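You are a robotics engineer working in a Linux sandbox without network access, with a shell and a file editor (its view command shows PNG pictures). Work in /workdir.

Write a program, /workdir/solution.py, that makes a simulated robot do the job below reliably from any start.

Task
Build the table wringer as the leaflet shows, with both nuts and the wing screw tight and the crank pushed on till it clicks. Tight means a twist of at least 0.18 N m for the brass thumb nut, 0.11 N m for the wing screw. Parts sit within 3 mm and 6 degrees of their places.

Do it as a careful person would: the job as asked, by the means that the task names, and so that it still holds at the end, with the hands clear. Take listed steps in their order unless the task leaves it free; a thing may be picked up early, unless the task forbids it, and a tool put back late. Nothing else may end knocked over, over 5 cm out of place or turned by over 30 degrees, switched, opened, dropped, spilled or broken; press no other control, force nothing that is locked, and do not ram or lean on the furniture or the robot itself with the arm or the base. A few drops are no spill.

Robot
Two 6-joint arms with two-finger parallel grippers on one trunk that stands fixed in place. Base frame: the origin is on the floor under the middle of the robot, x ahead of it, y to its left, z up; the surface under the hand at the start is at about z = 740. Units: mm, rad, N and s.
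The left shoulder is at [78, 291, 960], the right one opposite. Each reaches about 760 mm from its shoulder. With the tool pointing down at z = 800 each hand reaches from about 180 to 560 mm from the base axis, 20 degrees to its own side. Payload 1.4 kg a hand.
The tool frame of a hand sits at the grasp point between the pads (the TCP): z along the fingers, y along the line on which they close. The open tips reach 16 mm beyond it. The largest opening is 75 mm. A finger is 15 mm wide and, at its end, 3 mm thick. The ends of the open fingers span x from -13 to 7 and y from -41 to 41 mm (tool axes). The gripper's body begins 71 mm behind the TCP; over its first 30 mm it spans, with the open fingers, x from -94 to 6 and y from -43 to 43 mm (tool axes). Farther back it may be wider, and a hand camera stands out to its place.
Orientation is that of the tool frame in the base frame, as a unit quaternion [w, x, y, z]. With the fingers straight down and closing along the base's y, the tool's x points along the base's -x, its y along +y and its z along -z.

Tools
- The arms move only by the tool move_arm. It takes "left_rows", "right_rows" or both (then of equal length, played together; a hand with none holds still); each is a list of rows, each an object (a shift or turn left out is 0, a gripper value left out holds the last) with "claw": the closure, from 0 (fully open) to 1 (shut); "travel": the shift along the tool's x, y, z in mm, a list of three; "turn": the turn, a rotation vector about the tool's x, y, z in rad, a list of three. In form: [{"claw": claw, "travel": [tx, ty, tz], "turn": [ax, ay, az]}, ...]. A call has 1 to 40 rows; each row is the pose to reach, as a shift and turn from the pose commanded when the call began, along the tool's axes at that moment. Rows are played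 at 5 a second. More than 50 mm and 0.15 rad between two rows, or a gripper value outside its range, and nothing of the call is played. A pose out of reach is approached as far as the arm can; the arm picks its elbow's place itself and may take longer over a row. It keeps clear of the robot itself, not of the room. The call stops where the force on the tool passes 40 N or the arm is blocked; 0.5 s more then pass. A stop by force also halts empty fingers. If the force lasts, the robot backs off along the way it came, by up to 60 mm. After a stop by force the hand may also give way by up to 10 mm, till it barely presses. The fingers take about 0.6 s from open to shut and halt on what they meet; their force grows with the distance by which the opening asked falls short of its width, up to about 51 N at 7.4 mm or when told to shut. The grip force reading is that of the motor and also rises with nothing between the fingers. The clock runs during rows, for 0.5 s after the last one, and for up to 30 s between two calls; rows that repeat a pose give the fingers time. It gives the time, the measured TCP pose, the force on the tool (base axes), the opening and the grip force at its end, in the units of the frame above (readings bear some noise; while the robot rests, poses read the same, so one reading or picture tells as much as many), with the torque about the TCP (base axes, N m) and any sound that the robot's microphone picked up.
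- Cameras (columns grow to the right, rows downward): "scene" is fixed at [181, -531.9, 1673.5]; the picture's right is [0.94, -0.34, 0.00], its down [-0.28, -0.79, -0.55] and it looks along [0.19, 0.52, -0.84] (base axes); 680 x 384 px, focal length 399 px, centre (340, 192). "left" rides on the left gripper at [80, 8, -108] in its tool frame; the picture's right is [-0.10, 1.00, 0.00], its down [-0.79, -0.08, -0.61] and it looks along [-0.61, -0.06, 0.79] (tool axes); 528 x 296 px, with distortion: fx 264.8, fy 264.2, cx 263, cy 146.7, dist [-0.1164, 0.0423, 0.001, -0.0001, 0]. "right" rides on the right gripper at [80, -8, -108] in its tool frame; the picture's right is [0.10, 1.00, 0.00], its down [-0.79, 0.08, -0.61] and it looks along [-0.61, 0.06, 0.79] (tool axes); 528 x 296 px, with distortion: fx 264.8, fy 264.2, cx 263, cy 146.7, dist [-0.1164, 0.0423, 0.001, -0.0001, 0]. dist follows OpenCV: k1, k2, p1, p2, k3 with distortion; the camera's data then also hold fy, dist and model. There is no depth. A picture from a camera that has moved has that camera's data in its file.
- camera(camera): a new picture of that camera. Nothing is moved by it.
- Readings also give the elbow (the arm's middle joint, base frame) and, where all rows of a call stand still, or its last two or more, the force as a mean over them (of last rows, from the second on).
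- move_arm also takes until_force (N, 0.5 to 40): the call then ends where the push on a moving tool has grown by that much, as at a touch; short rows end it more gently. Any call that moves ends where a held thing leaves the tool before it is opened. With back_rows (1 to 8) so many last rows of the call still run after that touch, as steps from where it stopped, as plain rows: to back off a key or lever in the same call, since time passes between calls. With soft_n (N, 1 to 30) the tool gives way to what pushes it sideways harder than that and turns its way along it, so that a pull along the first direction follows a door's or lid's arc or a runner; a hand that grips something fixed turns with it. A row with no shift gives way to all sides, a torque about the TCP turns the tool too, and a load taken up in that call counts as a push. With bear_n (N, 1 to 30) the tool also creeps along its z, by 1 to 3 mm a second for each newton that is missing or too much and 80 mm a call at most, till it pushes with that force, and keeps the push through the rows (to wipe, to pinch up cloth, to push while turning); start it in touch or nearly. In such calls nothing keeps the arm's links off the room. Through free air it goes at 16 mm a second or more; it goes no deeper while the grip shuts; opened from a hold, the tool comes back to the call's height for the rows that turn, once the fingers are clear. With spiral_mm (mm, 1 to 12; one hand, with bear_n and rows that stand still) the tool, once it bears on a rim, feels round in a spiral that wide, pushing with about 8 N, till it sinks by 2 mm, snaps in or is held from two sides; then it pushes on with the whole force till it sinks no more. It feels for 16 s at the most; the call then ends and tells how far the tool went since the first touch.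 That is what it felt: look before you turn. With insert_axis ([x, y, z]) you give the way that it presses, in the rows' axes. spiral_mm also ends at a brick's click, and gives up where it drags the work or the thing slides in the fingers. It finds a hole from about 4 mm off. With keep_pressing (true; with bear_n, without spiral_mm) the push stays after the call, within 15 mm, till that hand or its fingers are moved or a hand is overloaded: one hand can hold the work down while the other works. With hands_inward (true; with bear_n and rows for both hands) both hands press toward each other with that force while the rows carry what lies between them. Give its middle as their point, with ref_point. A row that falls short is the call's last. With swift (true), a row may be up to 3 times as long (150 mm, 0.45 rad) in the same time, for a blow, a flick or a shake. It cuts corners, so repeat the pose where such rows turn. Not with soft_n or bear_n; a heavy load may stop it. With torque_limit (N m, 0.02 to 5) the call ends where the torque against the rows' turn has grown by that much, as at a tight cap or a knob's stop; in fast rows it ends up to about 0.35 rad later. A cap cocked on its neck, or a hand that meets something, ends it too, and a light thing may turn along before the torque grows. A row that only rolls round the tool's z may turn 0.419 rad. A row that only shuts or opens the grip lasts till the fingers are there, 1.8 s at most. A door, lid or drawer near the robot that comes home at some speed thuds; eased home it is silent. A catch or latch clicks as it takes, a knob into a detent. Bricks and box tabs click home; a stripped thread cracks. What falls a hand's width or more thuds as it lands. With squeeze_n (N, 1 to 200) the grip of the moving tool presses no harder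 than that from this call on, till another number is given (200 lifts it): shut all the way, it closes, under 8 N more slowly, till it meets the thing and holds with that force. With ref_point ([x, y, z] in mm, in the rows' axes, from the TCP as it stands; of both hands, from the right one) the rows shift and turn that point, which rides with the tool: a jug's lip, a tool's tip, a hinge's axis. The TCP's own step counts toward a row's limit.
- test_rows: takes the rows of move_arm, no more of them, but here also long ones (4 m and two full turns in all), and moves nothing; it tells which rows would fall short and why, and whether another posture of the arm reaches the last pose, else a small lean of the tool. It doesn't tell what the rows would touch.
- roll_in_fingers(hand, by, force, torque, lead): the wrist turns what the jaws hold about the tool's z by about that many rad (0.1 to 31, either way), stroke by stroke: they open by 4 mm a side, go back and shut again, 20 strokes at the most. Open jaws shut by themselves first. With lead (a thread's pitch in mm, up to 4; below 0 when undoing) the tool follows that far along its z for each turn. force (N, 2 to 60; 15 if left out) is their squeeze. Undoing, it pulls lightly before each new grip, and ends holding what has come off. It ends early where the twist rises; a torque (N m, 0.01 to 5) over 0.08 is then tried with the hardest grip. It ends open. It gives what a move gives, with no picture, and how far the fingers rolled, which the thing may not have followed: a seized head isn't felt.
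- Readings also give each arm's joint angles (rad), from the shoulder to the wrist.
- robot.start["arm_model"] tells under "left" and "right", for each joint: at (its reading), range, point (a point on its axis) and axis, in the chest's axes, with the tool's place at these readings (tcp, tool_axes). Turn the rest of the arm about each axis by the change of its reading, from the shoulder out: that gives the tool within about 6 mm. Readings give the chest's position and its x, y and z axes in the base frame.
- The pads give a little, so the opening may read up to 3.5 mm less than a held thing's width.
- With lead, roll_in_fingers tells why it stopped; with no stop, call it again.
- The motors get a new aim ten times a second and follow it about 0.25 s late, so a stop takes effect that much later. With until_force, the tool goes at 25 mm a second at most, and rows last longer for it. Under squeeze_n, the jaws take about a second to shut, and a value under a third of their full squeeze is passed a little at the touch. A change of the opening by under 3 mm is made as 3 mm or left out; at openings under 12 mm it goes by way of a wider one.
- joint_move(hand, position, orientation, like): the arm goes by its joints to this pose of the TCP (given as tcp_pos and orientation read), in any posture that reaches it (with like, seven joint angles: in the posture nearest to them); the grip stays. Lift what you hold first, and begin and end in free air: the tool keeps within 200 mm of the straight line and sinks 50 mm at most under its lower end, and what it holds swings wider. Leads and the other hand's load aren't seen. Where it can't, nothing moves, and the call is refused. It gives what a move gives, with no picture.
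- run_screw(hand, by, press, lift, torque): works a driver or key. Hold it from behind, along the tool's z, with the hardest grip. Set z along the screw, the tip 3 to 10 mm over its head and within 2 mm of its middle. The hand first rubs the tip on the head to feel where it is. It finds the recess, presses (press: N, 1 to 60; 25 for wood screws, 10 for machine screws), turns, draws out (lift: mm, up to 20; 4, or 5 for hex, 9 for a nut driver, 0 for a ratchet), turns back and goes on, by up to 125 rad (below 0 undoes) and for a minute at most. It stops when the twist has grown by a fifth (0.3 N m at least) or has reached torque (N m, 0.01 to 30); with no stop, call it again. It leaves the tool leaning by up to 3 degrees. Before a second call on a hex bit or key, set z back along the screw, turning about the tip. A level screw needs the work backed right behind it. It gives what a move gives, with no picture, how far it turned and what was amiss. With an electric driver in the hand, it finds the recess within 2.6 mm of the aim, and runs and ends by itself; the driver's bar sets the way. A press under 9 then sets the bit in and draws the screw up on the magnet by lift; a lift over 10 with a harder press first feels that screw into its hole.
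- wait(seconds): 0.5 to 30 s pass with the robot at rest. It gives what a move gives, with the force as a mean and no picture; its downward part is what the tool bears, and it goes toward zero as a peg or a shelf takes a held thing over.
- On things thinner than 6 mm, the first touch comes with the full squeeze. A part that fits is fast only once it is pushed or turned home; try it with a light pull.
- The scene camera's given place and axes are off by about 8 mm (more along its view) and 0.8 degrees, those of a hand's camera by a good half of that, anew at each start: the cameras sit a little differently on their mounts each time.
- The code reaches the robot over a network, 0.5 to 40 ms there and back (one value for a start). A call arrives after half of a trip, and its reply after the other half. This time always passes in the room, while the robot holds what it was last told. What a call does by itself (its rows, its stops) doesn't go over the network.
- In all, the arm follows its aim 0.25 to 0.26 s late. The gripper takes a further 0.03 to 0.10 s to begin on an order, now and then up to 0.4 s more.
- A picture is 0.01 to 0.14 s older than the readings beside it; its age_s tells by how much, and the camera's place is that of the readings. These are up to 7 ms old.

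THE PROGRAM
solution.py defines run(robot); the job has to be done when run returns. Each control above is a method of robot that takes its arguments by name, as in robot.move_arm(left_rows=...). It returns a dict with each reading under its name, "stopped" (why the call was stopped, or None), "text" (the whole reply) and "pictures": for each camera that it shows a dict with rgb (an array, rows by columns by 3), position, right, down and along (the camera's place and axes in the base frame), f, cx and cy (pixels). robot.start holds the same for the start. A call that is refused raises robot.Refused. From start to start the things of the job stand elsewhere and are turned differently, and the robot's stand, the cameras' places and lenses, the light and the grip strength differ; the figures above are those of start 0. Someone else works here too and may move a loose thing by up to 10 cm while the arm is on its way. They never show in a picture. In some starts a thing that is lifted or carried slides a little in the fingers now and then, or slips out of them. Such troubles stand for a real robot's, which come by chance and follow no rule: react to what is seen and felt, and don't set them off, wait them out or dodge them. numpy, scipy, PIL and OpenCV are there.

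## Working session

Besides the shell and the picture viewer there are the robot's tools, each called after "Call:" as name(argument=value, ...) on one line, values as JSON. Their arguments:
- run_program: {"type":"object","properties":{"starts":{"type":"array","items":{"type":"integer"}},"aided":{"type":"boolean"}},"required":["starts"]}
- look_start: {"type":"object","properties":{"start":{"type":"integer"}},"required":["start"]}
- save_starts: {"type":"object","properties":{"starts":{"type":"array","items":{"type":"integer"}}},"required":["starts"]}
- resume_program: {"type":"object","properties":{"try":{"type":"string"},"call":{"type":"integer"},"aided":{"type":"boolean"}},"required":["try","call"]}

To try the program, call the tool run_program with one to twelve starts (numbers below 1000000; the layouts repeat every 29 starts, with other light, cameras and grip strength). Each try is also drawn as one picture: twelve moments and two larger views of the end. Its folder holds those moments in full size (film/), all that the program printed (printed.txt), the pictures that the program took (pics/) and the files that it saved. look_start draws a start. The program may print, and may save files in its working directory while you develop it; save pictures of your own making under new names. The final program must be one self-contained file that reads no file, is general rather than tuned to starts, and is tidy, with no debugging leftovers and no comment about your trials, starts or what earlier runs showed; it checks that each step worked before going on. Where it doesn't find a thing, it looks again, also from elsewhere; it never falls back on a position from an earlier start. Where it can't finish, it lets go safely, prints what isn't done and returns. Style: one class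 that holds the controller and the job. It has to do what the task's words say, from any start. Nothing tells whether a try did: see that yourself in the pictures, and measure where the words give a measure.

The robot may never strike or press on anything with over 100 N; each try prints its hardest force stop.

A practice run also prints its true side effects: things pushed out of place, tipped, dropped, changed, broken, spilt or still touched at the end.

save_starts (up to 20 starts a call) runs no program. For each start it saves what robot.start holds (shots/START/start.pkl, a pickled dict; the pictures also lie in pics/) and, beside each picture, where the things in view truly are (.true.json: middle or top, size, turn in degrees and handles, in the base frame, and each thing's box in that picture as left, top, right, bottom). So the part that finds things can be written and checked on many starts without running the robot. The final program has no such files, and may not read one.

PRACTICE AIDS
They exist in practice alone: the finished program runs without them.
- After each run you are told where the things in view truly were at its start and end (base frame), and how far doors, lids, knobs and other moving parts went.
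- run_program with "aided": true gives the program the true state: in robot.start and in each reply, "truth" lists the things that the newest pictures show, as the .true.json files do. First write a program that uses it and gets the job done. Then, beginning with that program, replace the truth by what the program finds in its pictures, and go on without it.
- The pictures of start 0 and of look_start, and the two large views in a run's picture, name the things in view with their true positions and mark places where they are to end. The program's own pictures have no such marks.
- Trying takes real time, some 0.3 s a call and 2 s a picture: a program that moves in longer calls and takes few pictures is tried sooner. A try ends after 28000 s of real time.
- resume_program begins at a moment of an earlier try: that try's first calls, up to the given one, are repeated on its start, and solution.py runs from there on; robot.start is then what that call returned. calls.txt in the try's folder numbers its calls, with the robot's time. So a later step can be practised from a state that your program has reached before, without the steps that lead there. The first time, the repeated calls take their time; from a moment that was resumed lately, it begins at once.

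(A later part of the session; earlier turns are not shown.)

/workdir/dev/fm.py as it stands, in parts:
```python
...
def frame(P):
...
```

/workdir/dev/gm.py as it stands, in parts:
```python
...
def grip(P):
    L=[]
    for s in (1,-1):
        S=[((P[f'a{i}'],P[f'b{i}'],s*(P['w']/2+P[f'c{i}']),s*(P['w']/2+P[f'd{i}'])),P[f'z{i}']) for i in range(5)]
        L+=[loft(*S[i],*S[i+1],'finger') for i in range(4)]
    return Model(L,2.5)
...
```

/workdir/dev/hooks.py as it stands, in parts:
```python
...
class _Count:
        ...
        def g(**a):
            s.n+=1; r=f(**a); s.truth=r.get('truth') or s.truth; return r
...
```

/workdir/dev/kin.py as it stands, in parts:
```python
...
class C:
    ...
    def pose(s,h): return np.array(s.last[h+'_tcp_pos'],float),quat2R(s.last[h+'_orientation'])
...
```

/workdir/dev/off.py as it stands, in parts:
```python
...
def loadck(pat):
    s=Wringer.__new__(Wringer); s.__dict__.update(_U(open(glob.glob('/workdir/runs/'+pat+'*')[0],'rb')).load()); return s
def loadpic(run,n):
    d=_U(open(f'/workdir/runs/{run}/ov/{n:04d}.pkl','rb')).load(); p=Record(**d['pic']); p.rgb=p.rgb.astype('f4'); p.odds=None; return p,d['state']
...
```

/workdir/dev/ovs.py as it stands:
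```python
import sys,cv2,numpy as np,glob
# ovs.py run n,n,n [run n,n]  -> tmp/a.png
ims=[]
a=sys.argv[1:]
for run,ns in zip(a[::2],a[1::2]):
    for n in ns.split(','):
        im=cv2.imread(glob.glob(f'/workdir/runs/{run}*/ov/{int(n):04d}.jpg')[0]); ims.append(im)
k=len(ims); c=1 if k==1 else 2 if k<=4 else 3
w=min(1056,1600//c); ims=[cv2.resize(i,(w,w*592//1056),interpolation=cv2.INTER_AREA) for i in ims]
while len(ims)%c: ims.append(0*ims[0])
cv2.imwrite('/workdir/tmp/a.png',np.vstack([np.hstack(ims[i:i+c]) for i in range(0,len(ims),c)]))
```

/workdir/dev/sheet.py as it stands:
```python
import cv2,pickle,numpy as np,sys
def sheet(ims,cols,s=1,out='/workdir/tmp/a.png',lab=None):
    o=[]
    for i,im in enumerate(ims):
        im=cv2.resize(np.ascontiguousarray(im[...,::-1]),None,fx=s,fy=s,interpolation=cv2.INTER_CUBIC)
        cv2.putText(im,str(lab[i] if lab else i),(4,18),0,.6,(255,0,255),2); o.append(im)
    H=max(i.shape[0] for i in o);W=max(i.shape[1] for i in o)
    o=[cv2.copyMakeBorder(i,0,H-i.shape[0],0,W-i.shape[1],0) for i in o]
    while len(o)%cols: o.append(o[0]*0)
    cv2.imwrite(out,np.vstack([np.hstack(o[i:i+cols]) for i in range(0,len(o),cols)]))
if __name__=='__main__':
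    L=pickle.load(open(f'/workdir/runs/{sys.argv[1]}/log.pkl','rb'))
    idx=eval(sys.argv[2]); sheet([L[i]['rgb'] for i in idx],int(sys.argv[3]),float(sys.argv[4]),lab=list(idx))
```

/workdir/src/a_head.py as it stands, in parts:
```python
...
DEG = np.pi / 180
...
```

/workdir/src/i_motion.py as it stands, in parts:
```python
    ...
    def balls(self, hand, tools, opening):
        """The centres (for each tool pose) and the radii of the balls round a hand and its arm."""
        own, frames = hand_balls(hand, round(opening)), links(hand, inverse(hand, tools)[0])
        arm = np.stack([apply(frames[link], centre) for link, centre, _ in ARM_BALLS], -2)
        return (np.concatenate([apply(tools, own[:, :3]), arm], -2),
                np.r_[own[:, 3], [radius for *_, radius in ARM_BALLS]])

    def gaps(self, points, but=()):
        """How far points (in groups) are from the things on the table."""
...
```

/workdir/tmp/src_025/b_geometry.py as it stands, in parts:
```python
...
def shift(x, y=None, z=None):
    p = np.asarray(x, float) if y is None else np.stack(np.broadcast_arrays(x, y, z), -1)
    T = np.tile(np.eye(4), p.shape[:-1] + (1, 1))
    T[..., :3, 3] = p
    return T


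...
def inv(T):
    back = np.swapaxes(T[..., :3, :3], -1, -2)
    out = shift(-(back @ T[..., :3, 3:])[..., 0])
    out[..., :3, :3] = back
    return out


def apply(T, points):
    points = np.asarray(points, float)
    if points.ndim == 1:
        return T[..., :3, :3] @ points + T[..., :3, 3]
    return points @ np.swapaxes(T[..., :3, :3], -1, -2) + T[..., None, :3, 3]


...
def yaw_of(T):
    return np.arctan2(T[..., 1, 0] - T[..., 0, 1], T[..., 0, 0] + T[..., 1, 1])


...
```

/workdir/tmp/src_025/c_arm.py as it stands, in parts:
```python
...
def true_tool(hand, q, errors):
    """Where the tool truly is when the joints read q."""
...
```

View /workdir/tmp/a.png

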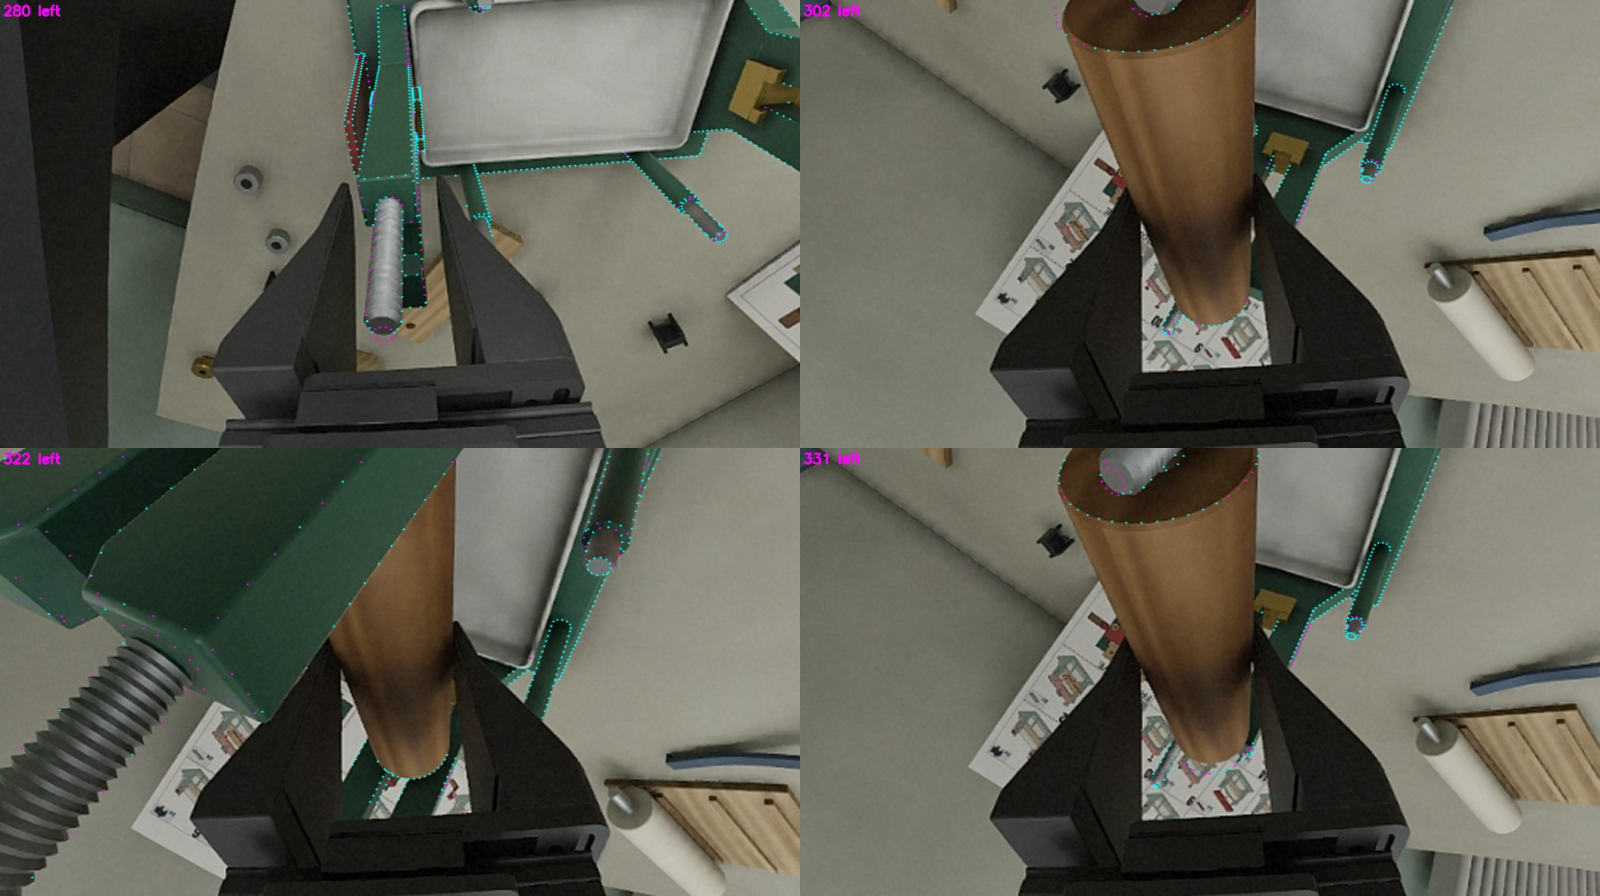

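```bash
cd /workdir && cat dev/off.py | head -60; sed -n 1,125p src/c_arm.py
```

```text
"""offline helpers"""
import sys,pickle,glob,time,json; sys.path.insert(0,'/workdir/dev')
exec(''.join(open(f).read() for f in sorted(glob.glob('/workdir/src/[a-y]*.py'))))
from sheet import sheet
np.set_printoptions(suppress=True,precision=2,linewidth=200)
def qpose(r,h):
    w,x,y,z=r[h+'_orientation']; T=shift(r[h+'_tcp_pos']); T[:3,:3]=Rotation.from_quat([x,y,z,w]).as_matrix(); return T
def blank():
    return Wringer(Record(start={k:v for h in HANDS for k,v in ((h+'_tcp_pos',PARKED[h][:3,3]),(h+'_orientation',np.roll(Rotation.from_matrix(PARKED[h][:3,:3]).as_quat(),1)),(h+'_width',75))}))
def offline(L,fing=None):
    s=blank()
    P=[]
    for h in HANDS:
        S=[p for p in L if p['cam']==h]
        m=np.array([inv(qpose(p['read'],h))@picture(p).given for p in S]); s.given[h]=m[0]@twist(np.median(untwist(inv(m[0])@m),0))
        s.mount[h],q=fit_mount(h,[(picture(p),p['read'][h+'_width']) for p in S[:8]])
    for p in L:
        if p['cam']=='scene': P.append(None); continue
        h=p['cam']; pic=picture(p); pic.hand=h; pic.q=inverse(h,pic.given@inv(s.given[h]))[0]; pic.hidden=hand_mask(pic,s.mount[h],p['read'][h+'_width']); pic.tag=p['tag']; pic.raw=p; P.append(pic)
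    return s,P
def draw(pic,items,s=3,box=None,gam=.7,mask=False):
    im=(255*(pic.rgb/255.)**gam).astype('u1')
    if mask: im[cv2.morphologyEx(pic.hidden.astype('u1'),cv2.MORPH_GRADIENT,np.ones((2,2)))>0]=(0,255,0)
    im=cv2.resize(im,None,fx=s,fy=s,interpolation=cv2.INTER_CUBIC)
    for i,(M,T) in enumerate(items):
        E=visible_edges(pic,M,T,[o for j,o in enumerate(items) if j!=i])
        for u in E.pixels: cv2.circle(im,tuple((((u+.5)*s-.5)*16).astype(int)),int(5*s),(255,0,255) if i%2==0 else (0,255,255),-1,cv2.LINE_AA,4)
    if box is not None: im=im[int(max(box[1],0)*s):int(box[3]*s),int(max(box[0],0)*s):int(box[2]*s)]
    return im
def crop(pic,M,T,size=330,others=()):
    u=project(pic,apply(T,M.corners)); a=np.clip(u.min(0)-8,0,[510,280]); b=np.clip(u.max(0)+8,a+10,[528,296]); im=draw(pic,[(M,T),*others],4,(*a,*b)); s=size/max(im.shape[:2]); return cv2.resize(im,None,fx=s,fy=s,interpolation=cv2.INTER_AREA)
exec(open('/workdir/dev/hooks.py').read().split('class Dev')[0].replace('precision=1','precision=2'))
def loadck(pat):
    s=Wringer.__new__(Wringer); s.__dict__.update(_U(open(glob.glob('/workdir/runs/'+pat+'*')[0],'rb')).load()); return s
def loadpic(run,n):
    d=_U(open(f'/workdir/runs/{run}/ov/{n:04d}.pkl','rb')).load(); p=Record(**d['pic']); p.rgb=p.rgb.astype('f4'); p.odds=None; return p,d['state']
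def allpics(run): return [loadpic(run,int(f[-8:-4]))[0] for f in sorted(glob.glob(f'/workdir/runs/{run}/ov/*.pkl'))]
# ---------------------------------------------------------------------------------------------
# The arm. Its six angles are: turret, shoulder, elbow, wrist pitch, wrist yaw and roll.

DOWN = np.diag([-1.0, 1.0, -1.0, 1.0])
WRIST_TO_TCP = np.array([-44.0, 0.0, -166.3])
UPPER_ARM, FOREARM, FOREARM_BEND = 264.0, np.hypot(245, 60), np.arctan2(60, 245)
LINK_MASSES = ((1.3, (0, 0, 140)), (1.0, (130, 0, 50)), (0.45, (10, 0, -55)),
               (0.4, (0, 0, -20)), (0.7, (-10, 0, -90)))

# The errors of an arm that the filter estimates, and how large they may be at first.
OFFSET, LOCAL, FLEX, STAND, TOOL = (slice(0, 6), slice(6, 12), slice(12, 16), slice(16, 21),
                                    slice(21, 26))
ARM_SPREAD = np.r_[np.array([1.2, 1.2, 1.2, 2.2, 2.2, 2.2]) * DEG, [0.1 * DEG] * 6,
                   np.array([0.1, 0.1, 0.3, 0.5]) * DEG, [7, 7, 5, 0.7 * DEG, 0.7 * DEG],
                   [1, 1, 1, 0.2 * DEG, 0.2 * DEG]]
ARM_USUAL = np.r_[np.zeros(12), np.array([0.05, 0.05, 0.3, 1.0]) * DEG, np.zeros(10)]


def shoulder(hand):
    return np.array([60.0, 300.0 * SIDE[hand], 960.0])


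def links(hand, q):
    """The poses of the five links beyond the turret."""
    q = np.moveaxis(q, -1, 0)
    upper = shift(shoulder(hand)) @ spin("z", q[0]) @ shift(20, 0, 0) @ spin("y", q[1])
    fore = upper @ shift(0, 0, UPPER_ARM) @ spin("y", q[2] - np.pi / 2)
    pitch = fore @ shift(245, 0, 60) @ spin("y", q[3] - np.pi / 2)
    yaw = pitch @ shift(0, 0, -74) @ spin("x", q[4])
    return [upper, fore, pitch, yaw, yaw @ spin("z", q[5])]


def forward(hand, q):
    return links(hand, q)[-1] @ shift(WRIST_TO_TCP) @ DOWN


def inverse(hand, T):
    """The angles for a tool pose, and how far they stay from their limits (below 0: too far)."""
    M = (T @ DOWN)[..., :3, :3]
    wrist = T[..., :3, 3] - M @ WRIST_TO_TCP - shoulder(hand)
    turret = np.arctan2(wrist[..., 1], wrist[..., 0])
    N = spin("z", -turret)[..., :3, :3] @ M
    yaw = -np.arcsin(np.clip(N[..., 1, 2], -1, 1))
    lean = np.arctan2(N[..., 0, 2], N[..., 2, 2])
    roll = np.arctan2(N[..., 1, 0], N[..., 1, 1])
    out = norm(wrist[..., :2]) - 20 + 74 * np.sin(lean)
    up = wrist[..., 2] + 74 * np.cos(lean)
    span = np.hypot(out, up)
    bend = np.arccos(np.clip((span ** 2 - UPPER_ARM ** 2 - FOREARM ** 2)
                             / (2 * UPPER_ARM * FOREARM), -1, 1))
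    lift = np.arctan2(out, up) - np.arctan2(FOREARM * np.sin(bend),
                                            UPPER_ARM + FOREARM * np.cos(bend))
    elbow = bend + FOREARM_BEND
    pitch = lean + np.pi - lift - elbow
    margin = np.min([1.536 - abs(pitch), 1.536 - abs(yaw), 2.059 - abs(roll), lift + 1.2,
                     2.059 - lift, 2.9 - elbow, 1.7 - abs(turret),
                     (UPPER_ARM + FOREARM - span) / 150], 0)
    return np.stack([turret, lift, elbow, pitch, yaw, roll], -1), margin


def joint_span(a, b):
    """Roughly how far the hand goes between two postures."""
    return norm((a - b) * (330, 330, 300, 200, 170, 120))


def true_tool(hand, q, errors):
    """Where the tool truly is when the joints read q."""
    frames = links(hand, q)
    torques = []
    for joint, axis in enumerate((1, 1, 1, 0)):
        lever = sum(mass * (apply(T, centre) - frames[joint][..., :3, 3])
                    for T, (mass, centre) in zip(frames[joint:], LINK_MASSES[joint:]))
        torques.append((np.cross(lever, [0, 0, -9.81e-3]) * frames[joint][..., :3, axis]).sum(-1))
    bent = q + errors[..., OFFSET] + errors[..., LOCAL]
    bent[..., 1:5] += errors[..., FLEX] * np.stack(torques, -1)
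    none = np.zeros(errors.shape[:-1] + (1,))
    stand = about(shoulder(hand), twist(np.concatenate([errors[..., STAND], none], -1)))
    return stand @ forward(hand, bent) @ twist(np.concatenate([errors[..., TOOL], none], -1))


def pointing(hand, x, y, z, yaw, tilt):
    """A tool pose; y and the yaw (degrees) count toward the hand's own side."""
    return flat(x, y * SIDE[hand], yaw * SIDE[hand] * DEG, z) @ spin("y", -tilt * DEG) @ DOWN


PARKED = {hand: pointing(hand, 220, 520, 1020, 40, 10) for hand in HANDS}

# Cuts through a finger: place along the tool's z, reach along its -x, thickness.
FINGER = np.array([(16, -4.5, 2.8), (1, -17, 5.3), (-12, -29, 7.5), (-30, -48, 14.5),
                   (-50, -90, 23), (-65, -94, 29)])
FINGER_BACK = 6.5
CAMERA_MOUNT = {"left": (79.8, 7.9, -108.2, -0.4969, -0.5472, 1.602),
                "right": (79.8, -7.8, -107.0, -0.5339, -0.4835, 1.4159)}


def finger_cuts(width, side):
    """The four corners of each cut through one finger."""
    return np.array([[(x, side * (width / 2 + y), z) for x in (reach, FINGER_BACK) for y in (0, t)]
                     for z, reach, t in FINGER])


@lru_cache(None)
def hand_balls(hand, width):
    """The hand as balls (x, y, z, radius) in the tool's axes."""
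    balls = []
    for z in (14.6, 10, 5, 0, -5, -11, -17, -24, -31, -39, -48, -56):
        reach, thick = (np.interp(-z, -FINGER[:, 0], FINGER[:, k]) for k in (1, 2))
        r = min(thick / 2, 9)
        for x in np.linspace(reach + r, FINGER_BACK - r, int((FINGER_BACK - reach) / (r + 2)) + 1):
            for y in {r, thick - r}:
                balls += [(x, side * (width / 2 + y), z, r) for side in (1, -1)]
    balls += [(x, y, z, 9) for x in np.linspace(-85, -2, 7) for y in np.linspace(-40, 40, 7)
              for z in (-66, -78)]
    balls += [(-44, 0, z, 33) for z in (-105, -130, -155, -180)]
    eye = 8 * SIDE[hand]
    balls += [(x, eye * x / 80, -117, 9) for x in (0, 15, 30, 45, 60, 72)]
    balls.append((87, eye, -117, 21))
    return np.array(balls)


# Balls round the forearm and the wrist: link, centre and radius.
ARM_BALLS = [(1, (x, 0, 60), 38) for x in (40, 90, 140, 195, 245)] + [
    (2, (0, 0, -35), 36), (2, (0, 0, -74), 36), (2, (35, 0, -74), 33), (2, (62, 0, -74), 33)]
```

```bash
cd /workdir && export OMP_NUM_THREADS=1 && cat > tmp/t1.py <<'E'
exec(open('/workdir/dev/off.py').read())
s=loadck('036_start81/ck0502')
p,st=loadpic('036_start81',322)
s.things=st['things']; s.errors=st['errors']; s.frame=[t for t in s.things if t.kind=='frame'][0]
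th=[t for t in s.things if t.kind=='wooden roller'][0]
tool=true_tool('left',p.q,s.errors['left']); F=inv(s.frame.pose)
print('tool in frame',F@tool); print('roller',(F@tool@th.held)[:3,3], 'cam',apply(F@tool,(87,8,-117)))
lev=(F@tool@th.held)[2,3]-78
for L in (30,20,15,10,5,0):
    T=shift(0,0,L-lev)@tool
    c,r=s.balls('left',T[None],43); g=s.gaps(c,[th])[0]-r; k=g.argmin(); print(L,g[k],apply(inv(T),c[0,k]),apply(F,c[0,k]),r[k])
print(inv(th.held)[:3,3], th.grip[:3,3])
E
python3 tmp/t1.py; python3 dev/ovs.py 036_start81 295,297,492,500
```

```text
tool in frame [[ -0.94  -0.01   0.33 -13.9 ]
 [ -0.16   0.88  -0.44   5.83]
 [ -0.29  -0.47  -0.83 118.71]
 [  0.     0.     0.     1.  ]]
roller [ -0.58   0.23 107.6 ] cam [-134.76   50.37  187.5 ]
30 15.189918518066406 [  87.    8. -117.] [-134.76   50.37  187.91] 21.0
20 15.189918518066406 [  87.    8. -117.] [-134.76   50.37  177.91] 21.0
15 15.189918518066406 [  87.    8. -117.] [-134.76   50.37  172.91] 21.0
10 15.189918518066406 [  87.    8. -117.] [-134.76   50.37  167.91] 21.0
5 15.189918518066406 [  87.    8. -117.] [-134.76   50.37  162.91] 21.0
0 15.189918518066406 [  87.    8. -117.] [-134.76   50.37  157.91] 21.0
[-13.67  -0.13  12.07] [-1.37  0.    3.76]
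```

View /workdir/tmp/a.png

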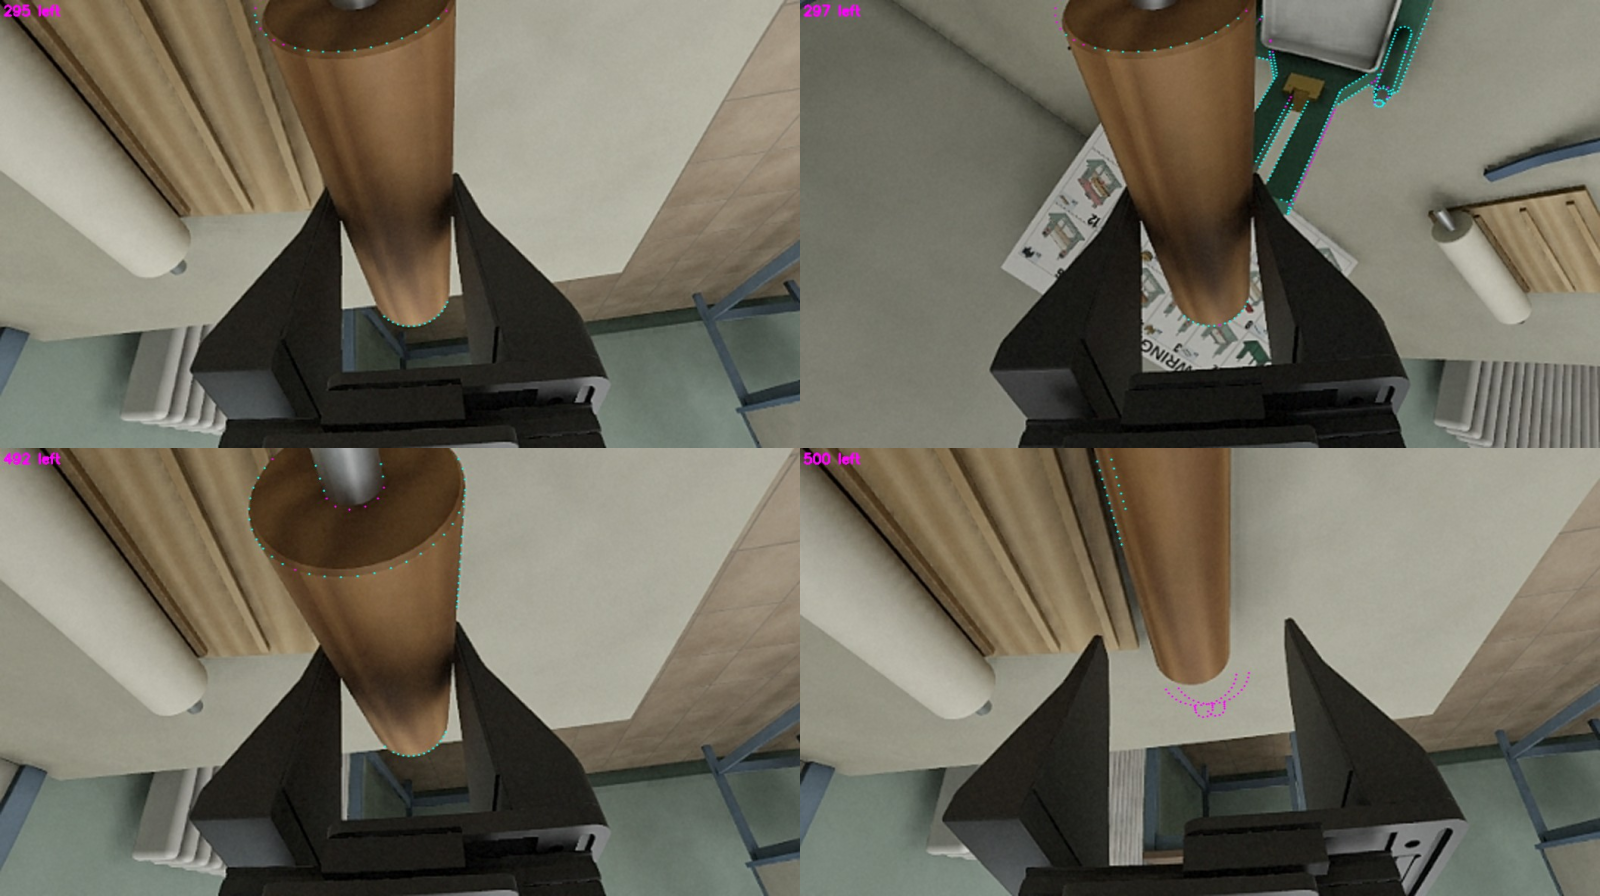

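```bash
cd /workdir && cat src/e_parts.py src/h_find.py
```

```text
# ---------------------------------------------------------------------------------------------
# The wringer. Its x runs along the rollers to the crank, its front is at -y. The origin of each
# part is in the middle of its underside; that of a roller, crank or screw is on its axis.

SIGNS = (1, -1)
STUDS = ((100.0, -16.5), (-100.0, 16.5))
PIN_X, PIN_Y = 60.0, 57.6


def frame_shape():
    pieces = [box(-124.6, 115, -69.3, 69.3, 1, 12, "green"),
              prism([(-24, 12), (24, 12), (14, 97.7), (-14, 97.7)], "x", -123, -119.4, "red")]
    for stud in STUDS:
        pieces += [rod(stud, "z", 173, 213.5, 3.7, "steel"),
                   rod(stud, "z", 213.5, 217.5, 3.7, "steel", 2.2)]
    for s in SIGNS:
        pieces.append(prism([(-49.3, 12), (49.3, 12), (26.6, 56), (-26.6, 56)], "x",
                            s * 92.5, s * 107.5, "green"))
        for t in SIGNS:
            pin, tip = (s * PIN_X, t * PIN_Y), 91.5 if t > 0 else 110.5
            post = [(t * 6.9, 56), (t * 26.6, 56), (t * 26.6, 173), (t * 10.8, 173), (t * 6.9, 167.3)]
            pieces += [prism(post, "x", s * 92.5, s * 107.5, "green"),
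                       rod(pin, "z", 12, 86, 5.6, "green"), rod(pin, "z", 86, tip, 4, "steel"),
                       rod(pin, "z", tip, tip + 5.4, 4, "steel", 2.8)]
    return solid(pieces, 4)


def slider_shape(x, y, core, prongs, stuff):
    """A bearing or pressure block: a core between two flanges, each with two prongs."""
    pieces = [box(-8.95, 8.95, -5.55, 5.55, *core, stuff)]
    for s in SIGNS:
        pieces.append(box(s * 8.95, s * x, -y, y, *core, stuff))
        pieces += [box(s * 8.95, s * x, t * 7.25, t * y, *prongs, stuff) for t in SIGNS]
    return solid(pieces, 1.5)


def pan_shape():
    floor = [(s * x, t * y) for s, t, order in ((1, 1, 1), (-1, 1, -1), (-1, -1, 1), (1, -1, -1))
             for x, y in ((88.8, 45), (84, 49.9))[::order]]
    pieces = [prism(floor, "z", 0, 2, "white")]
    for s in SIGNS:
        for low, high, stuff in ((0, 19.9, "wall"), (19.9, 20, "rim")):
            pieces += [box(-84, 84, s * 47.2, s * 49.9, low, high, stuff),
                       box(s * 86.1, s * 88.8, -45, 45, low, high, stuff)]
    return solid(pieces, 4)


def roller_shape(long_end, stuff):
    return solid([rod((0, 0), "x", -85.4, 85.4, 22, stuff), rod((0, 0), "x", -115.6, -85.4, 6, "steel"),
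                  rod((0, 0), "x", 85.4, long_end, 6, "steel")])


def spring_shape():
    bow = ((0, 20.6), (20, 19.2), (45, 13.6), (80, 8.3), (117.8, 8.3))
    pieces = [box(s * 115.3, s * 117.8, -6, 6, 0, 5.8, "blue") for s in SIGNS]
    pieces += [prism([(s * a, b), (s * c, d), (s * c, d - 2.5), (s * a, b - 2.5)], "y", -6, 6, "blue")
               for s in SIGNS for (a, b), (c, d) in zip(bow, bow[1:])]
    return solid(pieces)


def screw_shape():
    wing = [(s * x, z) for s in SIGNS
            for x, z in ((22.3, 44), (24.5, 46.2), (24.5, 57), (22.3, 59.2))[::s]]
    return solid([prism(wing, "y", -3.8, 3.8, "black"), rod((0, 0), "z", 40, 57.5, 7.8, "black"),
                  rod((0, 0), "z", 2, 40, 3.85, "steel"), rod((0, 0), "z", 0, 2, 2.3, "steel", 3.85)],
                 1.5, rocking=5 * DEG)


def crank_shape():
    return solid([rod((0, 0), "x", 0, 21.4, 11.7, "red"), rod((0, 0), "x", -0.02, 0.01, 6.9, "hole"),
                  box(12.1, 18.7, 9, 65.4, -7.4, 7.4, "red"),
                  rod((60, 0), "x", 18.7, 25.7, 5, "beech", 12), rod((60, 0), "x", 25.7, 66, 12, "beech"),
                  rod((60, 0), "x", 66, 69, 12, "beech", 10.5)], 2)


SHAPES = {
    "frame": frame_shape(),
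    "pan": pan_shape(),
    "bearing": slider_shape(12.6, 14, (0, 15.8), (15.8, 21.3), "brass"),
    "wooden roller": roller_shape(137, "beech"),
    "top roller": roller_shape(115.6, "white"),
    "block": slider_shape(12.4, 13.6, (7.3, 25.9), (0, 7.3), "black"),
    "spring": spring_shape(),
    "beam": solid([box(-114, 114, -27, 27, 0, 16, "red"), rod((0, 0), "z", 16, 20.1, 10.4, "brass"),
                   hole((0, 0), 20.1, 4.45)] + [hole(stud, 16, 4.45) for stud in STUDS]),
    "collar": solid([rod((0, 0), "z", 0, 12, 9.5, "steel"), hole((0, 0), 12, 4.3)], 1.5),
    "nut": solid([rod((0, 0), "z", 5.2, 17, 13.35, "brass"), hole((0, 0), 17, 4.15)], 1.5),
    "screw": screw_shape(),
    "board": solid([box(-80, 80, -25, 25, 0, 12, "wood")]
                   + [hole((s * PIN_X, 0), 12, 4.7) for s in SIGNS]),
    "guide": solid([rod((0, 0), "z", 0, 22, 10.1, "yellow"), hole((0, 0), 22, 4.4)], 1.5),
    "crank": crank_shape(),
    "holder": solid([box(-21.7, 21.7, -21.7, 21.7, 0, 37.5, "wood"), hole((0, 0), 37.5, 4.85)], 2),
    "cradle": solid([box(-82, 82, -72, 72, 0, 8, "wood")]
                    + [box(-75, 75, s * y - 3, s * y + 3, 8, 15, "wood")
                       for s in SIGNS for y in (21, 61)], 4),
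    "leaflet": solid([prism([(0, 5), (150, 265), (152, 264), (2, 4)], "y", -211, 211, "paper")], 8),
}
# How a thing lies on the table, where it does not stand on its origin.
LYING = {"wooden roller": shift(0, 0, 30), "top roller": shift(0, 0, 30), "crank": shift(0, 0, 11.9),
         "screw": shift(0, 40, 7.8) @ spin("x", 90 * DEG)}
OTHER_RESTS = {"board": [shift(0, 0, 37.5)]}
SUPPORTS = {"wooden roller": "cradle", "top roller": "cradle", "board": "holder"}
# Into how many like sectors a turn about the vertical divides; 0 for round things.
FOLDS = {"frame": 1, "wooden roller": 1, "screw": 1, "crank": 1, "leaflet": 1, "holder": 4,
         "collar": 0, "nut": 0, "guide": 0}


@lru_cache(None)
def skin(kind, step=9):
    """Points spread evenly over a thing."""
    model = SHAPES[kind]
    step = min(model.radius / 3, step)
    points = np.stack(grid(*(np.linspace(a, b, int((b - a) / step) + 2)
                             for a, b in zip(model.low, model.high))), 1)
    return points[abs(distance(model, points) + step / 6) < step / 2]


    # -- finding things by their colours and shapes ---------------------------------------------

    def on_level(self, pic, pixels, z):
        """The points at height z that pixels show."""
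        eye = self.eye(pic)
        rays = ray(pic, pixels) @ eye[:3, :3].T
        return eye[:3, 3] + rays * (z - eye[2, 3]) / np.minimum(rays[..., 2:], -1e-3)

    def free_pixels(self, pic, but=None):
        """The pixels that neither the hand nor a known thing explains."""
        if pic.odds is None:
            coarse = np.stack(np.meshgrid(*(np.arange(4, n, 8) for n in pic.size)), -1)
            points = self.on_level(pic, coarse, TABLE)
            inside = (abs(points[..., 0] - 470) < 230) & (abs(points[..., 1]) < 560)
            ground = cv2.resize(inside.astype("u1"), tuple(pic.size), interpolation=cv2.INTER_NEAREST)
            pic.odds = colour_odds(pic, (ground > 0) & ~pic.hidden)
        taken = np.zeros(pic.hidden.shape, "u1")
        for model, T in self.occluders(pic, but):
            if but is None or (model is not SHAPES["cradle"] and norm(apply(T, model.middle)) < norm(
                    apply(inv(self.eye(pic)) @ but.pose, but.model.middle)) + 30):
                image, origin = paint(pic, model, T)
                taken |= cut_out((image >= 0).astype("u1"), -origin, taken.shape)
        return (~pic.hidden & (cv2.dilate(taken, np.ones((3, 3))) == 0)).astype("f4")

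    def slide(self, pic, free, kind, poses, window):
        """The best of some poses, moved along the table to where the thing's colours are."""
        model, eye = SHAPES[kind], self.eye(pic)
        matches = [match_colours(pic, free, model, inv(eye) @ pose, window) for pose in poses]
        best = int(np.argmax([m.gain for m in matches]))
        match, middle = matches[best], apply(poses[best], model.middle)
        target = self.on_level(pic, project(pic, apply(match.T, model.middle)), middle[2])
        match.pose = shift(target - middle) @ poses[best]
        return match

    def guesses(self, pic, free, kind, lying, tried):
        """Poses at which a thing of this kind may lie, from the patches of its colour."""
        model, folds, eye = SHAPES[kind], FOLDS.get(kind, 2), self.eye(pic)
        middle = apply(lying, model.middle)
        stuff = "hole" if kind == "collar" else model.stuffs[0]
        mask = ((pic.odds[stuff] > 0.3) & (free > 0)).astype("u1")
        if kind != "collar":
            mask = cv2.morphologyEx(mask, cv2.MORPH_CLOSE, np.ones((3, 3)))
        _, _, stats, centres = cv2.connectedComponentsWithStats(mask)
        for area, centre in zip(stats[1:, cv2.CC_STAT_AREA], centres[1:]):
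            point = self.on_level(pic, centre, TABLE + 0.6 * middle[2])
            if area < 6 or not (110 < point[0] < 900 and abs(point[1]) < 760):
                continue
            place = shift(point[0], point[1], TABLE)
            image, _ = paint(pic, model, inv(eye) @ place @ shift(-middle * (1, 1, 0)) @ lying)
            ratio = area / max((model.stuffs[image] == stuff).sum(), 1)
            if not 0.2 < ratio < (8 if kind == "collar" else 3) or any(
                    norm(point[:2] - old) < 0.35 * model.radius for old in tried):
                continue
            step = np.clip(10 / model.radius, 10 * DEG, 20 * DEG)
            yaws = np.arange(0, 2 * np.pi / folds - 0.01, step) if folds else np.zeros(1)
            scale = pic.focal[0] / norm(point - eye[:3, 3])
            match = self.slide(pic, free, kind, place @ spin("z", yaws) @ shift(-middle * (1, 1, 0))
                               @ lying, int(0.6 * model.radius * scale) + 3)
            for turns in ((-0.5, 0, 0.5), (-0.25, 0, 0.25)) if folds else ():
                poses = about(apply(match.pose, model.middle), spin("z", np.multiply(turns, step)))
                match = self.slide(pic, free, kind, poses @ match.pose, 6)
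            if match.colour > (0 if kind == "collar" else 0.25) and match.sight > 0.3:
                if match.sight > 0.85:
                    tried.append(point[:2])
                yield match.pose

    def judge(self, kind, pose, views):
        """How well a thing at this pose agrees with all pictures, and a bettered pose."""
        model, merits, weights, poses = SHAPES[kind], [], [], []
        for pic, free in views:
            back = inv(self.eye(pic))
            middle = apply(back @ pose, model.middle)
            if middle[2] < 50 or (abs(project(pic, middle) - pic.centre) > pic.centre + 60).any():
                continue
            scale = pic.focal[0] / norm(middle)
            match = self.slide(pic, free, kind, [pose], int(8 * scale) + 2)
            if match.sight < (0.7 if model.radius < 40 else 0.3):
                continue
            R = pose[:3, :3]
            spread = model.slack.copy()
            spread[:3, :3] += R.T @ np.diag([9, 9, 0.5]) @ R
            spread[3:, 3:] += R.T @ np.diag([3e-5, 3e-5, 0.01]) @ R
            fit = fit_edges(pic, model, back @ match.pose, spread, self.occluders(pic, None),
                            reaches=(2.5,) if model.radius < 40 else (5, 2.5))
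            merits.append(fit.share + 0.3 * min(match.colour + 0.6 * (kind == "collar"), 1.3))
            weights.append((scale * match.sight) ** 3)
            turn = yaw_of(inv(back) @ fit.T @ inv(pose))
            centre = apply(inv(back) @ fit.T, model.middle)
            poses.append(shift((centre - apply(pose, model.middle)) * (1, 1, 0))
                         @ about(apply(pose, model.middle), spin("z", turn)) @ pose)
        if not merits:
            return 0, pose
        best = np.argmax(np.multiply(merits, weights))
        return (np.dot(merits, weights) + 0.6 * 0.03) / (sum(weights) + 0.03), poses[best]

    def find(self, wanted, pics, thorough):
        """Looks for things ({kind: number}) in pictures; gives (kind, pose) of those it finds."""
        views = [(pic, self.free_pixels(pic)) for pic in pics]
        rated = []
        for kind in wanted:
            tried, judged, rests = [], [], [LYING.get(kind, np.eye(4))]
            if any(thing.lost for thing in self.all_of(kind)):
                rests += OTHER_RESTS.get(kind, [])
            for pose in [pose for view, lying in product(views, rests)
                         for pose in self.guesses(*view, kind, lying, [] if thorough else tried)]:
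                if not any(self.same(kind, pose, old, 6, 0.15) for old in judged):
                    judged.append(pose)
                    rated.append((*self.judge(kind, pose, views), kind))
        found = []
        for merit, pose, kind in sorted(rated, key=lambda r: -r[0]):
            middle = apply(pose, SHAPES[kind].middle)
            others = found + [(t.kind, t.pose) for t in self.things if not (t.hand or t.lost)]
            crowded = any(distance(SHAPES[k], apply(inv(T), [middle]))[0] < 7
                          or (k == kind and norm(middle - apply(T, SHAPES[k].middle)) < 25)
                          for k, T in others if k != SUPPORTS.get(kind))
            if (merit > (0.85 if SHAPES[kind].radius < 60 else 0.7) and not crowded
                    and sum(k == kind for k, _ in found) < wanted[kind]):
                found.append((kind, pose))
        return found

    @staticmethod
    def same(kind, A, B, mm, rad):
        folds = FOLDS.get(kind, 2)
        turn = wrap(yaw_of(A @ inv(B)), 2 * np.pi / folds) if folds else 0
        return norm(A[:3, 3] - B[:3, 3]) < mm and abs(turn) < rad

    def locate(self, pic, thing, least=0.55, insist=False):
        """Measures a thing; where its place in the picture is unsure, its colours lead the way."""
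        expected, H = self.expect(pic, thing)
        middle = apply(expected, thing.model.middle)
        if middle[2] < 30 or not in_view(pic, apply(expected, thing.model.points[::5])).any():
            return Record(good=False, count=0, share=0)
        sigma = np.sqrt(np.trace(H[:3] @ self.cov @ H[:3].T)) * pic.focal[0] / norm(middle)
        start = None
        if sigma > 3:
            free, start = self.free_pixels(pic, thing), expected
            for window in (int(min(2.5 * sigma, 70)), 6):
                start = match_colours(pic, free, thing.model, start, window).T
        fit = self.measure(pic, thing, start, least)
        if not fit.good and fit.count and insist:
            x, y, turn = grid(*[np.arange(-9, 9.1, 1.5)] * 2, np.arange(-6, 6.1, 2) / thing.model.radius)
            motions = inv(thing.pose) @ shift(x, y, 0) @ about(thing.pose[:3, 3], spin("z", turn))
            spread = np.diag([1] * 3 + [1e-4] * 3) + thing.model.slack
            start = seek(pic, thing.model, expected, motions @ thing.pose, spread,
                         self.occluders(pic, thing)).T
            self.loosen(thing, 3, 2 / thing.model.radius)
            fit = self.measure(pic, thing, start, least - 0.13)
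        return fit
```

```bash
cd /workdir && cat src/k_survey.py; cat > tmp/t1.py <<'E'
exec(open('/workdir/dev/off.py').read())
for n in (280,286,290,500):
    try: p,st=loadpic('036_start81',n)
    except Exception as e: print(n,e); continue
    for t in st['things']:
        if 'roller' in t.kind or t.kind=='cradle': print(n,t.kind,t.pose[:3,3],yaw_of(t.pose)/DEG,t.lost)
E
python3 tmp/t1.py
```

```text
    # -- looking round --------------------------------------------------------------------------

    def learn_cameras(self):
        """Finds how each camera sits on its hand, from pictures of the fingers."""
        rows = {}
        for hand in HANDS:
            goal = pointing(hand, *VIEWS[0])
            steps = untwist(inv(self.order[hand]) @ between(self.order[hand], goal, 12))
            rows[hand + "_rows"] = [{"travel": v[:3].tolist(), "turn": v[3:].tolist()} for v in steps]
            self.order[hand] = goal
        self.call("move_arm", **rows)
        shots = {hand: [] for hand in HANDS}
        for opening in (50, 25, 5):
            rows = [{"claw": 1 - opening / OPEN}] * 2
            self.call("move_arm", left_rows=rows, right_rows=rows)
            for hand in HANDS:
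                pic = picture(self.robot.camera(camera=hand)["pictures"][hand])
                shots[hand].append((pic, self.width(hand), inv(self.reading(hand)) @ pic.given))
                self.opening[hand] = opening
        for hand in HANDS:
            given = np.array([shot[2] for shot in shots[hand]])
            self.given[hand] = given[0] @ twist(np.median(untwist(inv(given[0]) @ given), 0))
            self.mount[hand] = fit_mount(hand, [shot[:2] for shot in shots[hand]])[0]
            self.lens[hand] = shots[hand][0][0]

    def survey(self):
        """Finds the frame and all the other things."""
        pics = []
        for aside in (0, -45):
            for hand in HANDS:
                for x, y, *rest in VIEWS:
                    self.go(hand, pointing(hand, x, y + aside, *rest))
                    pics.append(self.look(hand))
                self.go(hand, PARKED[hand])
            if self.find_frame(pics):
                break
        else:
            raise Setback("the frame is not to be seen")
        self.find_leaflet(pics)
        self.collect(pics)
        self.comb(np.exp(-((CELLS[:, 1] - self.frame.pose[1, 3] + 100) / 520) ** 4), pics, 14)
        self.table = np.array([self.table_edge(pics, side * DEG) for side in (90, 180, 270)])

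    def table_edge(self, pics, side):
        """The first straight step in colour beyond the things on one side, as a plane."""
        corners = np.concatenate([apply(t.pose, t.model.corners) for t in self.things])
        turns = spin("z", side + np.arange(-4, 5) * DEG)
        local = apply(inv(turns), corners[corners[:, 0] < 650])
        out = local[..., 0].max(1)[:, None] + np.arange(-16, 320, 4)
        lengthwise = np.linspace(local[4, :, 1].min(), local[4, :, 1].max(), 16)
        points = np.stack(np.broadcast_arrays(out[..., None], lengthwise, TABLE), -1)
        steps = []
        for pic in pics:
            seen = apply(inv(self.eye(pic)) @ turns[:, None], points)
            tone = np.log(sample(pic.rgb, project(pic, seen)) + 8)
            tone[~in_view(pic, seen)] = np.nan
            steps.append(tone[:, 4:] - tone[:, :-4])
        steps = np.ma.masked_invalid(np.concatenate(steps, 2))
        size = np.ma.median(abs(steps).max(-1), 2).filled(0) * (steps.count(2)[..., 0] > 8)
        first = np.argmax(size.max(0) > 0.22)
        size = (size * (size > 0.22))[:, first:first + 14]
        k, far = np.unravel_index(size.argmax(), size.shape)
        return np.r_[turns[k, :2, 0], 12 - out[k, first + far + 2]]

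    def find_frame(self, pics):
        """Takes in the frame; tells whether the pictures show it."""
        model, found = SHAPES["frame"], []
        for pic in pics:
            for pose in self.guesses(pic, self.free_pixels(pic), "frame", np.eye(4), []):
                fit = fit_edges(pic, model, inv(self.eye(pic)) @ pose,
                                np.diag([225] * 3 + [0.0025, 0.0025, 0.01]), reaches=(8, 5, 3, 2.5))
                found.append(((fit.share - 0.7) * fit.count, pose, pic))
        found = sorted((f for f in found if f[0] > 0), key=lambda f: -f[0])
        if not found:
            return False
        self.frame = self.add_thing("frame", found[0][1], (25, 0.12))
        left = list({id(pic): pic for pic in [f[2] for f in found] + pics}.values())
        for rounds in range(2):
            left = [pic for pic in left if not self.locate(pic, self.frame, 0.65).good]
            self.face(self.frame, pics)
        return True

    def find_leaflet(self, pics):
        """The leaflet leans behind the things, facing the robot; its white face gives it away."""
        x, y = grid(np.arange(540, 900, 10), np.arange(-450, 560, 14))
        up, across = grid(np.r_[-0.12, -0.05, 0.03:1:0.13, 1.08], np.r_[-250, -224, -200:201:40, 224, 250])
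        signs = np.where((abs(up - 0.5) < 0.5) & (abs(across) < 211), 1, -1)
        poses, votes = flat(x, y, 0), 0
        for pic in pics:
            white = self.free_pixels(pic) * ((pic.odds["paper"] > 0.3) - np.float32(0.25))
            seen = apply(inv(self.eye(pic)) @ poses, np.c_[150 * up, across, 5 + 260 * up])
            votes += (sample(white, project(pic, seen)) * in_view(pic, seen)) @ signs
        leaflet = self.add_thing("leaflet", poses[votes.argmax()], (10, 0.05))
        for pic in pics:
            self.measure(pic, leaflet, least=0.6)

    def face(self, thing, pics):
        """Turns a thing end for end if the pictures agree better with that."""
        poses = thing.pose @ HALF_TURNS
        votes = np.zeros(2)
        for pic, k in product(pics, (0, 1)):
            fit = fit_edges(pic, thing.model, inv(self.eye(pic)) @ poses[k],
                            np.diag([1] * 3 + [1e-4] * 3), self.occluders(pic, thing), reaches=(2.5,))
            votes[k] += (fit.share - 0.6) * fit.count
        thing.pose = poses[votes.argmax()]

    def missing(self, group):
        counts = {kind: count - sum(t.kind == kind and not t.lost for t in self.things)
                  for kind, count in group.items()}
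        return {kind: count for kind, count in counts.items() if count > 0}

    def collect(self, pics):
        """Takes in those of the missing things that these pictures show."""
        for thorough, group in product((False, True) if len(pics) > 1 else (True,), GROUPS):
            wanted = self.missing(group)
            for kind, pose in self.find(wanted, pics, thorough) if wanted else ():
                thing = next((t for t in self.things if t.kind == kind and t.lost), None)
                thing = thing or self.add_thing(kind, pose)
                thing.pose, thing.lost, thing.seat = pose, False, None
                self.doubt(thing, 6, 0.08)
                for pic in pics:
                    self.locate(pic, thing, 0.7)
                if kind == "wooden roller":
                    self.face(thing, pics)
        rollers = [t for t in self.things if "roller" in t.kind]
        if len(rollers) == 2 and not self.all_of("cradle"):
            x, y, _ = (rollers[0].pose[:3, 3] + rollers[1].pose[:3, 3]) / 2
            cradle = self.add_thing("cradle", flat(x, y, yaw_of(rollers[0].pose)), (4, 0.03))
            for pic in pics:
                self.locate(pic, cradle, 0.6)
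            for roller in rollers:
                x, y, z = apply(inv(cradle.pose), roller.pose[:3, 3])
                turn = np.pi * (abs(yaw_of(inv(cradle.pose) @ roller.pose)) > 1.5)
                roller.pose = cradle.pose @ shift(x, 41 * np.sign(y), z) @ spin("z", turn)
                self.doubt(roller, 2, 0.02)

    def all_of(self, kind):
        return [thing for thing in self.things if thing.kind == kind]

    def sight(self, hand, eyes, points, exact=True):
        """How closely cameras at these poses see each of some points; 0 where it is hidden."""
        lens = self.lens[hand]
        lens.hidden = hand_mask(lens, self.mount[hand], self.opening[hand])
        seen = apply(inv(eyes), points)
        inner = (abs(project(lens, seen) - lens.centre) < lens.centre - 22).all(-1)
        steep = np.clip((eyes[:, 2:3, 3] - points[:, 2]) / norm(seen) / 0.7, 0.2, 1)
        near = (np.minimum(260 / norm(seen), 1.3) * steep) ** 2 * (in_view(lens, seen) & inner)
        for eye, row in zip(eyes, near) if exact else ():
            for thing in self.things:
                if not (thing.hand or thing.lost) and thing.model.radius > 60 and row.any():
                    back, shown = inv(thing.pose), np.flatnonzero(row)
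                    start = apply(back, eye[:3, 3])
                    rays = apply(back, points[shown]) - start
                    row[shown] *= (1 - cast(thing.model, start, rays)[0]) * norm(rays) < 3
        return near

    def viewpoint(self, points, weights, hands=HANDS):
        """The hand and the pose from which some points are seen best."""
        best, count = (0, None, None), 500
        for hand in hands:
            targets = points[self.random.choice(len(points), count, p=weights / weights.sum())]
            yaw, tilt, lean, away = self.random.uniform((-2, -0.3, -0.4, 190), (2, 0.9, 0.4, 380),
                                                        (count, 4)).T
            heading = np.arctan2(*(targets - shoulder(hand))[:, 1::-1].T)
            turns = (spin("z", heading) @ spin("y", -tilt) @ spin("x", lean) @ spin("z", yaw) @ DOWN)
            line = self.mount[hand][:3, 3] + np.outer(away, (-0.42, 0, 0.91))
            tools = shift(targets) @ turns @ shift(-line)
            tools = tools[self.reach(hand, tools) > 0.12]
            effort = 1 + norm(tools[:, :3, 3] - self.tool(hand)[:3, 3]) / 1500
            merit = self.sight(hand, tools @ self.mount[hand], points, False) @ weights / effort
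            order = np.argsort(-merit)[:60]
            if len(order):
                order = order[self.clearance(hand, tools[order], self.opening[hand], alone=True) > 25][:16]
            for k in order:
                merit = self.sight(hand, tools[[k]] @ self.mount[hand], points)[0] @ weights / effort[k]
                best = max(best, (merit, hand, tools[k]), key=lambda b: b[0])
        return best[1:]

    def comb(self, weights, pics, tries):
        """Takes more pictures of the likely cells of the table till no part is missing."""
        def discount(pic):
            weights[:] *= np.exp(-2.5 * self.sight(pic.hand, self.eye(pic)[None], CELLS)[0])

        weights *= self.gaps(CELLS[None])[0] > 8
        for pic in pics:
            discount(pic)
        for _ in range(tries):
            if not any(map(self.missing, GROUPS)):
                return
            hand, tool = self.viewpoint(CELLS, weights)
            if hand:
                with suppress(Setback):
                    self.travel(hand, tool, 5)
                pics = pics[-16:] + [self.look(hand)]
                self.anchor(pics[-1])
                self.collect(pics[-1:])
                discount(pics[-1])

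    def anchor(self, pic):
        """Corrects the arm's errors by the frame and its beam; tells whether either shows."""
        marks = [self.frame] + [thing for thing in self.all_of("beam") if thing.seat]
        return any([self.locate(pic, thing, 0.6).good for thing in marks])

280 wooden roller [445.47 612.19 770.  ] 74.10532712835185 False
280 top roller [526.49 597.31 770.  ] 74.10532712835185 False
280 cradle [485.44 603.64 740.  ] 74.04385748423978 False
286 wooden roller [445.47 612.19 770.  ] 74.10532712835185 True
286 top roller [526.49 597.31 770.  ] 74.10532712835185 False
286 cradle [485.45 603.61 740.  ] 74.04379774827456 False
290 [Errno 2] No such file or directory: '/workdir/runs/036_start81/ov/0290.pkl'
500 wooden roller [374.24 614.48 770.  ] 83.11440378870968 False
500 top roller [526.49 597.31 770.  ] 74.10532712835185 False
500 cradle [485.74 603.73 740.  ] 74.01350038059299 False
```

```bash
cd /workdir && ls runs/036_start81 | head -30 | tr '\n' ' '; ls shots | tr '\n' ' '; python3 - <<'E'
import json,glob
for st in (23,0,12,16):
  for f in glob.glob(f'/workdir/shots/{st}/pics/*scene*true.json'):
    d=json.load(open(f))
    L=d if isinstance(d,list) else d.get('things',d)
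    for t in L:
        if 'roll' in t['name'] or 'cradle' in t['name']: print(st,{k:t[k] for k in t if k!='box'})
E
```

```text
calls.txt ck0044_survey.pkl ck0100_swing.pkl ck0114_swing.pkl ck0128_placed.pkl ck0200_pan.pkl ck0234_bearing.pkl ck0280_bearing.pkl ck0502_crash.pkl film film.png log.txt ov pics printed.txt solution.py 0 1 10 11 12 13 14 15 16 17 18 19 2 20 21 22 23 24 25 26 27 28 3 4 5 6 7 8 9 23 {'name': 'wooden roller', 'centre': [452.0, 607.0, 770.0], 'size': [44.0, 44.0, 253.0], 'yaw': -11.0, 'tilt': 90, 'foot_top_z': [747.0, 793.0]}
23 {'name': 'top roller', 'centre': [534.0, 602.0, 770.0], 'size': [44.0, 44.0, 232.0], 'yaw': 169.0, 'tilt': 90, 'foot_top_z': [747.0, 793.0]}
0 {'name': 'wooden roller', 'centre': [493.0, 433.0, 770.0], 'size': [44.0, 44.0, 253.0], 'yaw': -11.0, 'tilt': 90, 'foot_top_z': [747.0, 793.0]}
0 {'name': 'top roller', 'centre': [575.0, 427.0, 770.0], 'size': [44.0, 44.0, 232.0], 'yaw': 169.0, 'tilt': 90, 'foot_top_z': [747.0, 793.0]}
12 {'name': 'wooden roller', 'centre': [561.0, 220.0, 770.0], 'size': [44.0, 44.0, 253.0], 'yaw': -18.0, 'tilt': 90, 'foot_top_z': [747.0, 793.0]}
12 {'name': 'top roller', 'centre': [642.0, 204.0, 770.0], 'size': [44.0, 44.0, 232.0], 'yaw': 162.0, 'tilt': 90, 'foot_top_z': [747.0, 793.0]}
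16 {'name': 'wooden roller', 'centre': [503.0, 469.0, 770.0], 'size': [44.0, 44.0, 253.0], 'yaw': 3.0, 'tilt': 90, 'foot_top_z': [747.0, 793.0]}
16 {'name': 'top roller', 'centre': [584.0, 482.0, 770.0], 'size': [44.0, 44.0, 232.0], 'yaw': -177.0, 'tilt': 90, 'foot_top_z': [747.0, 793.0]}
```

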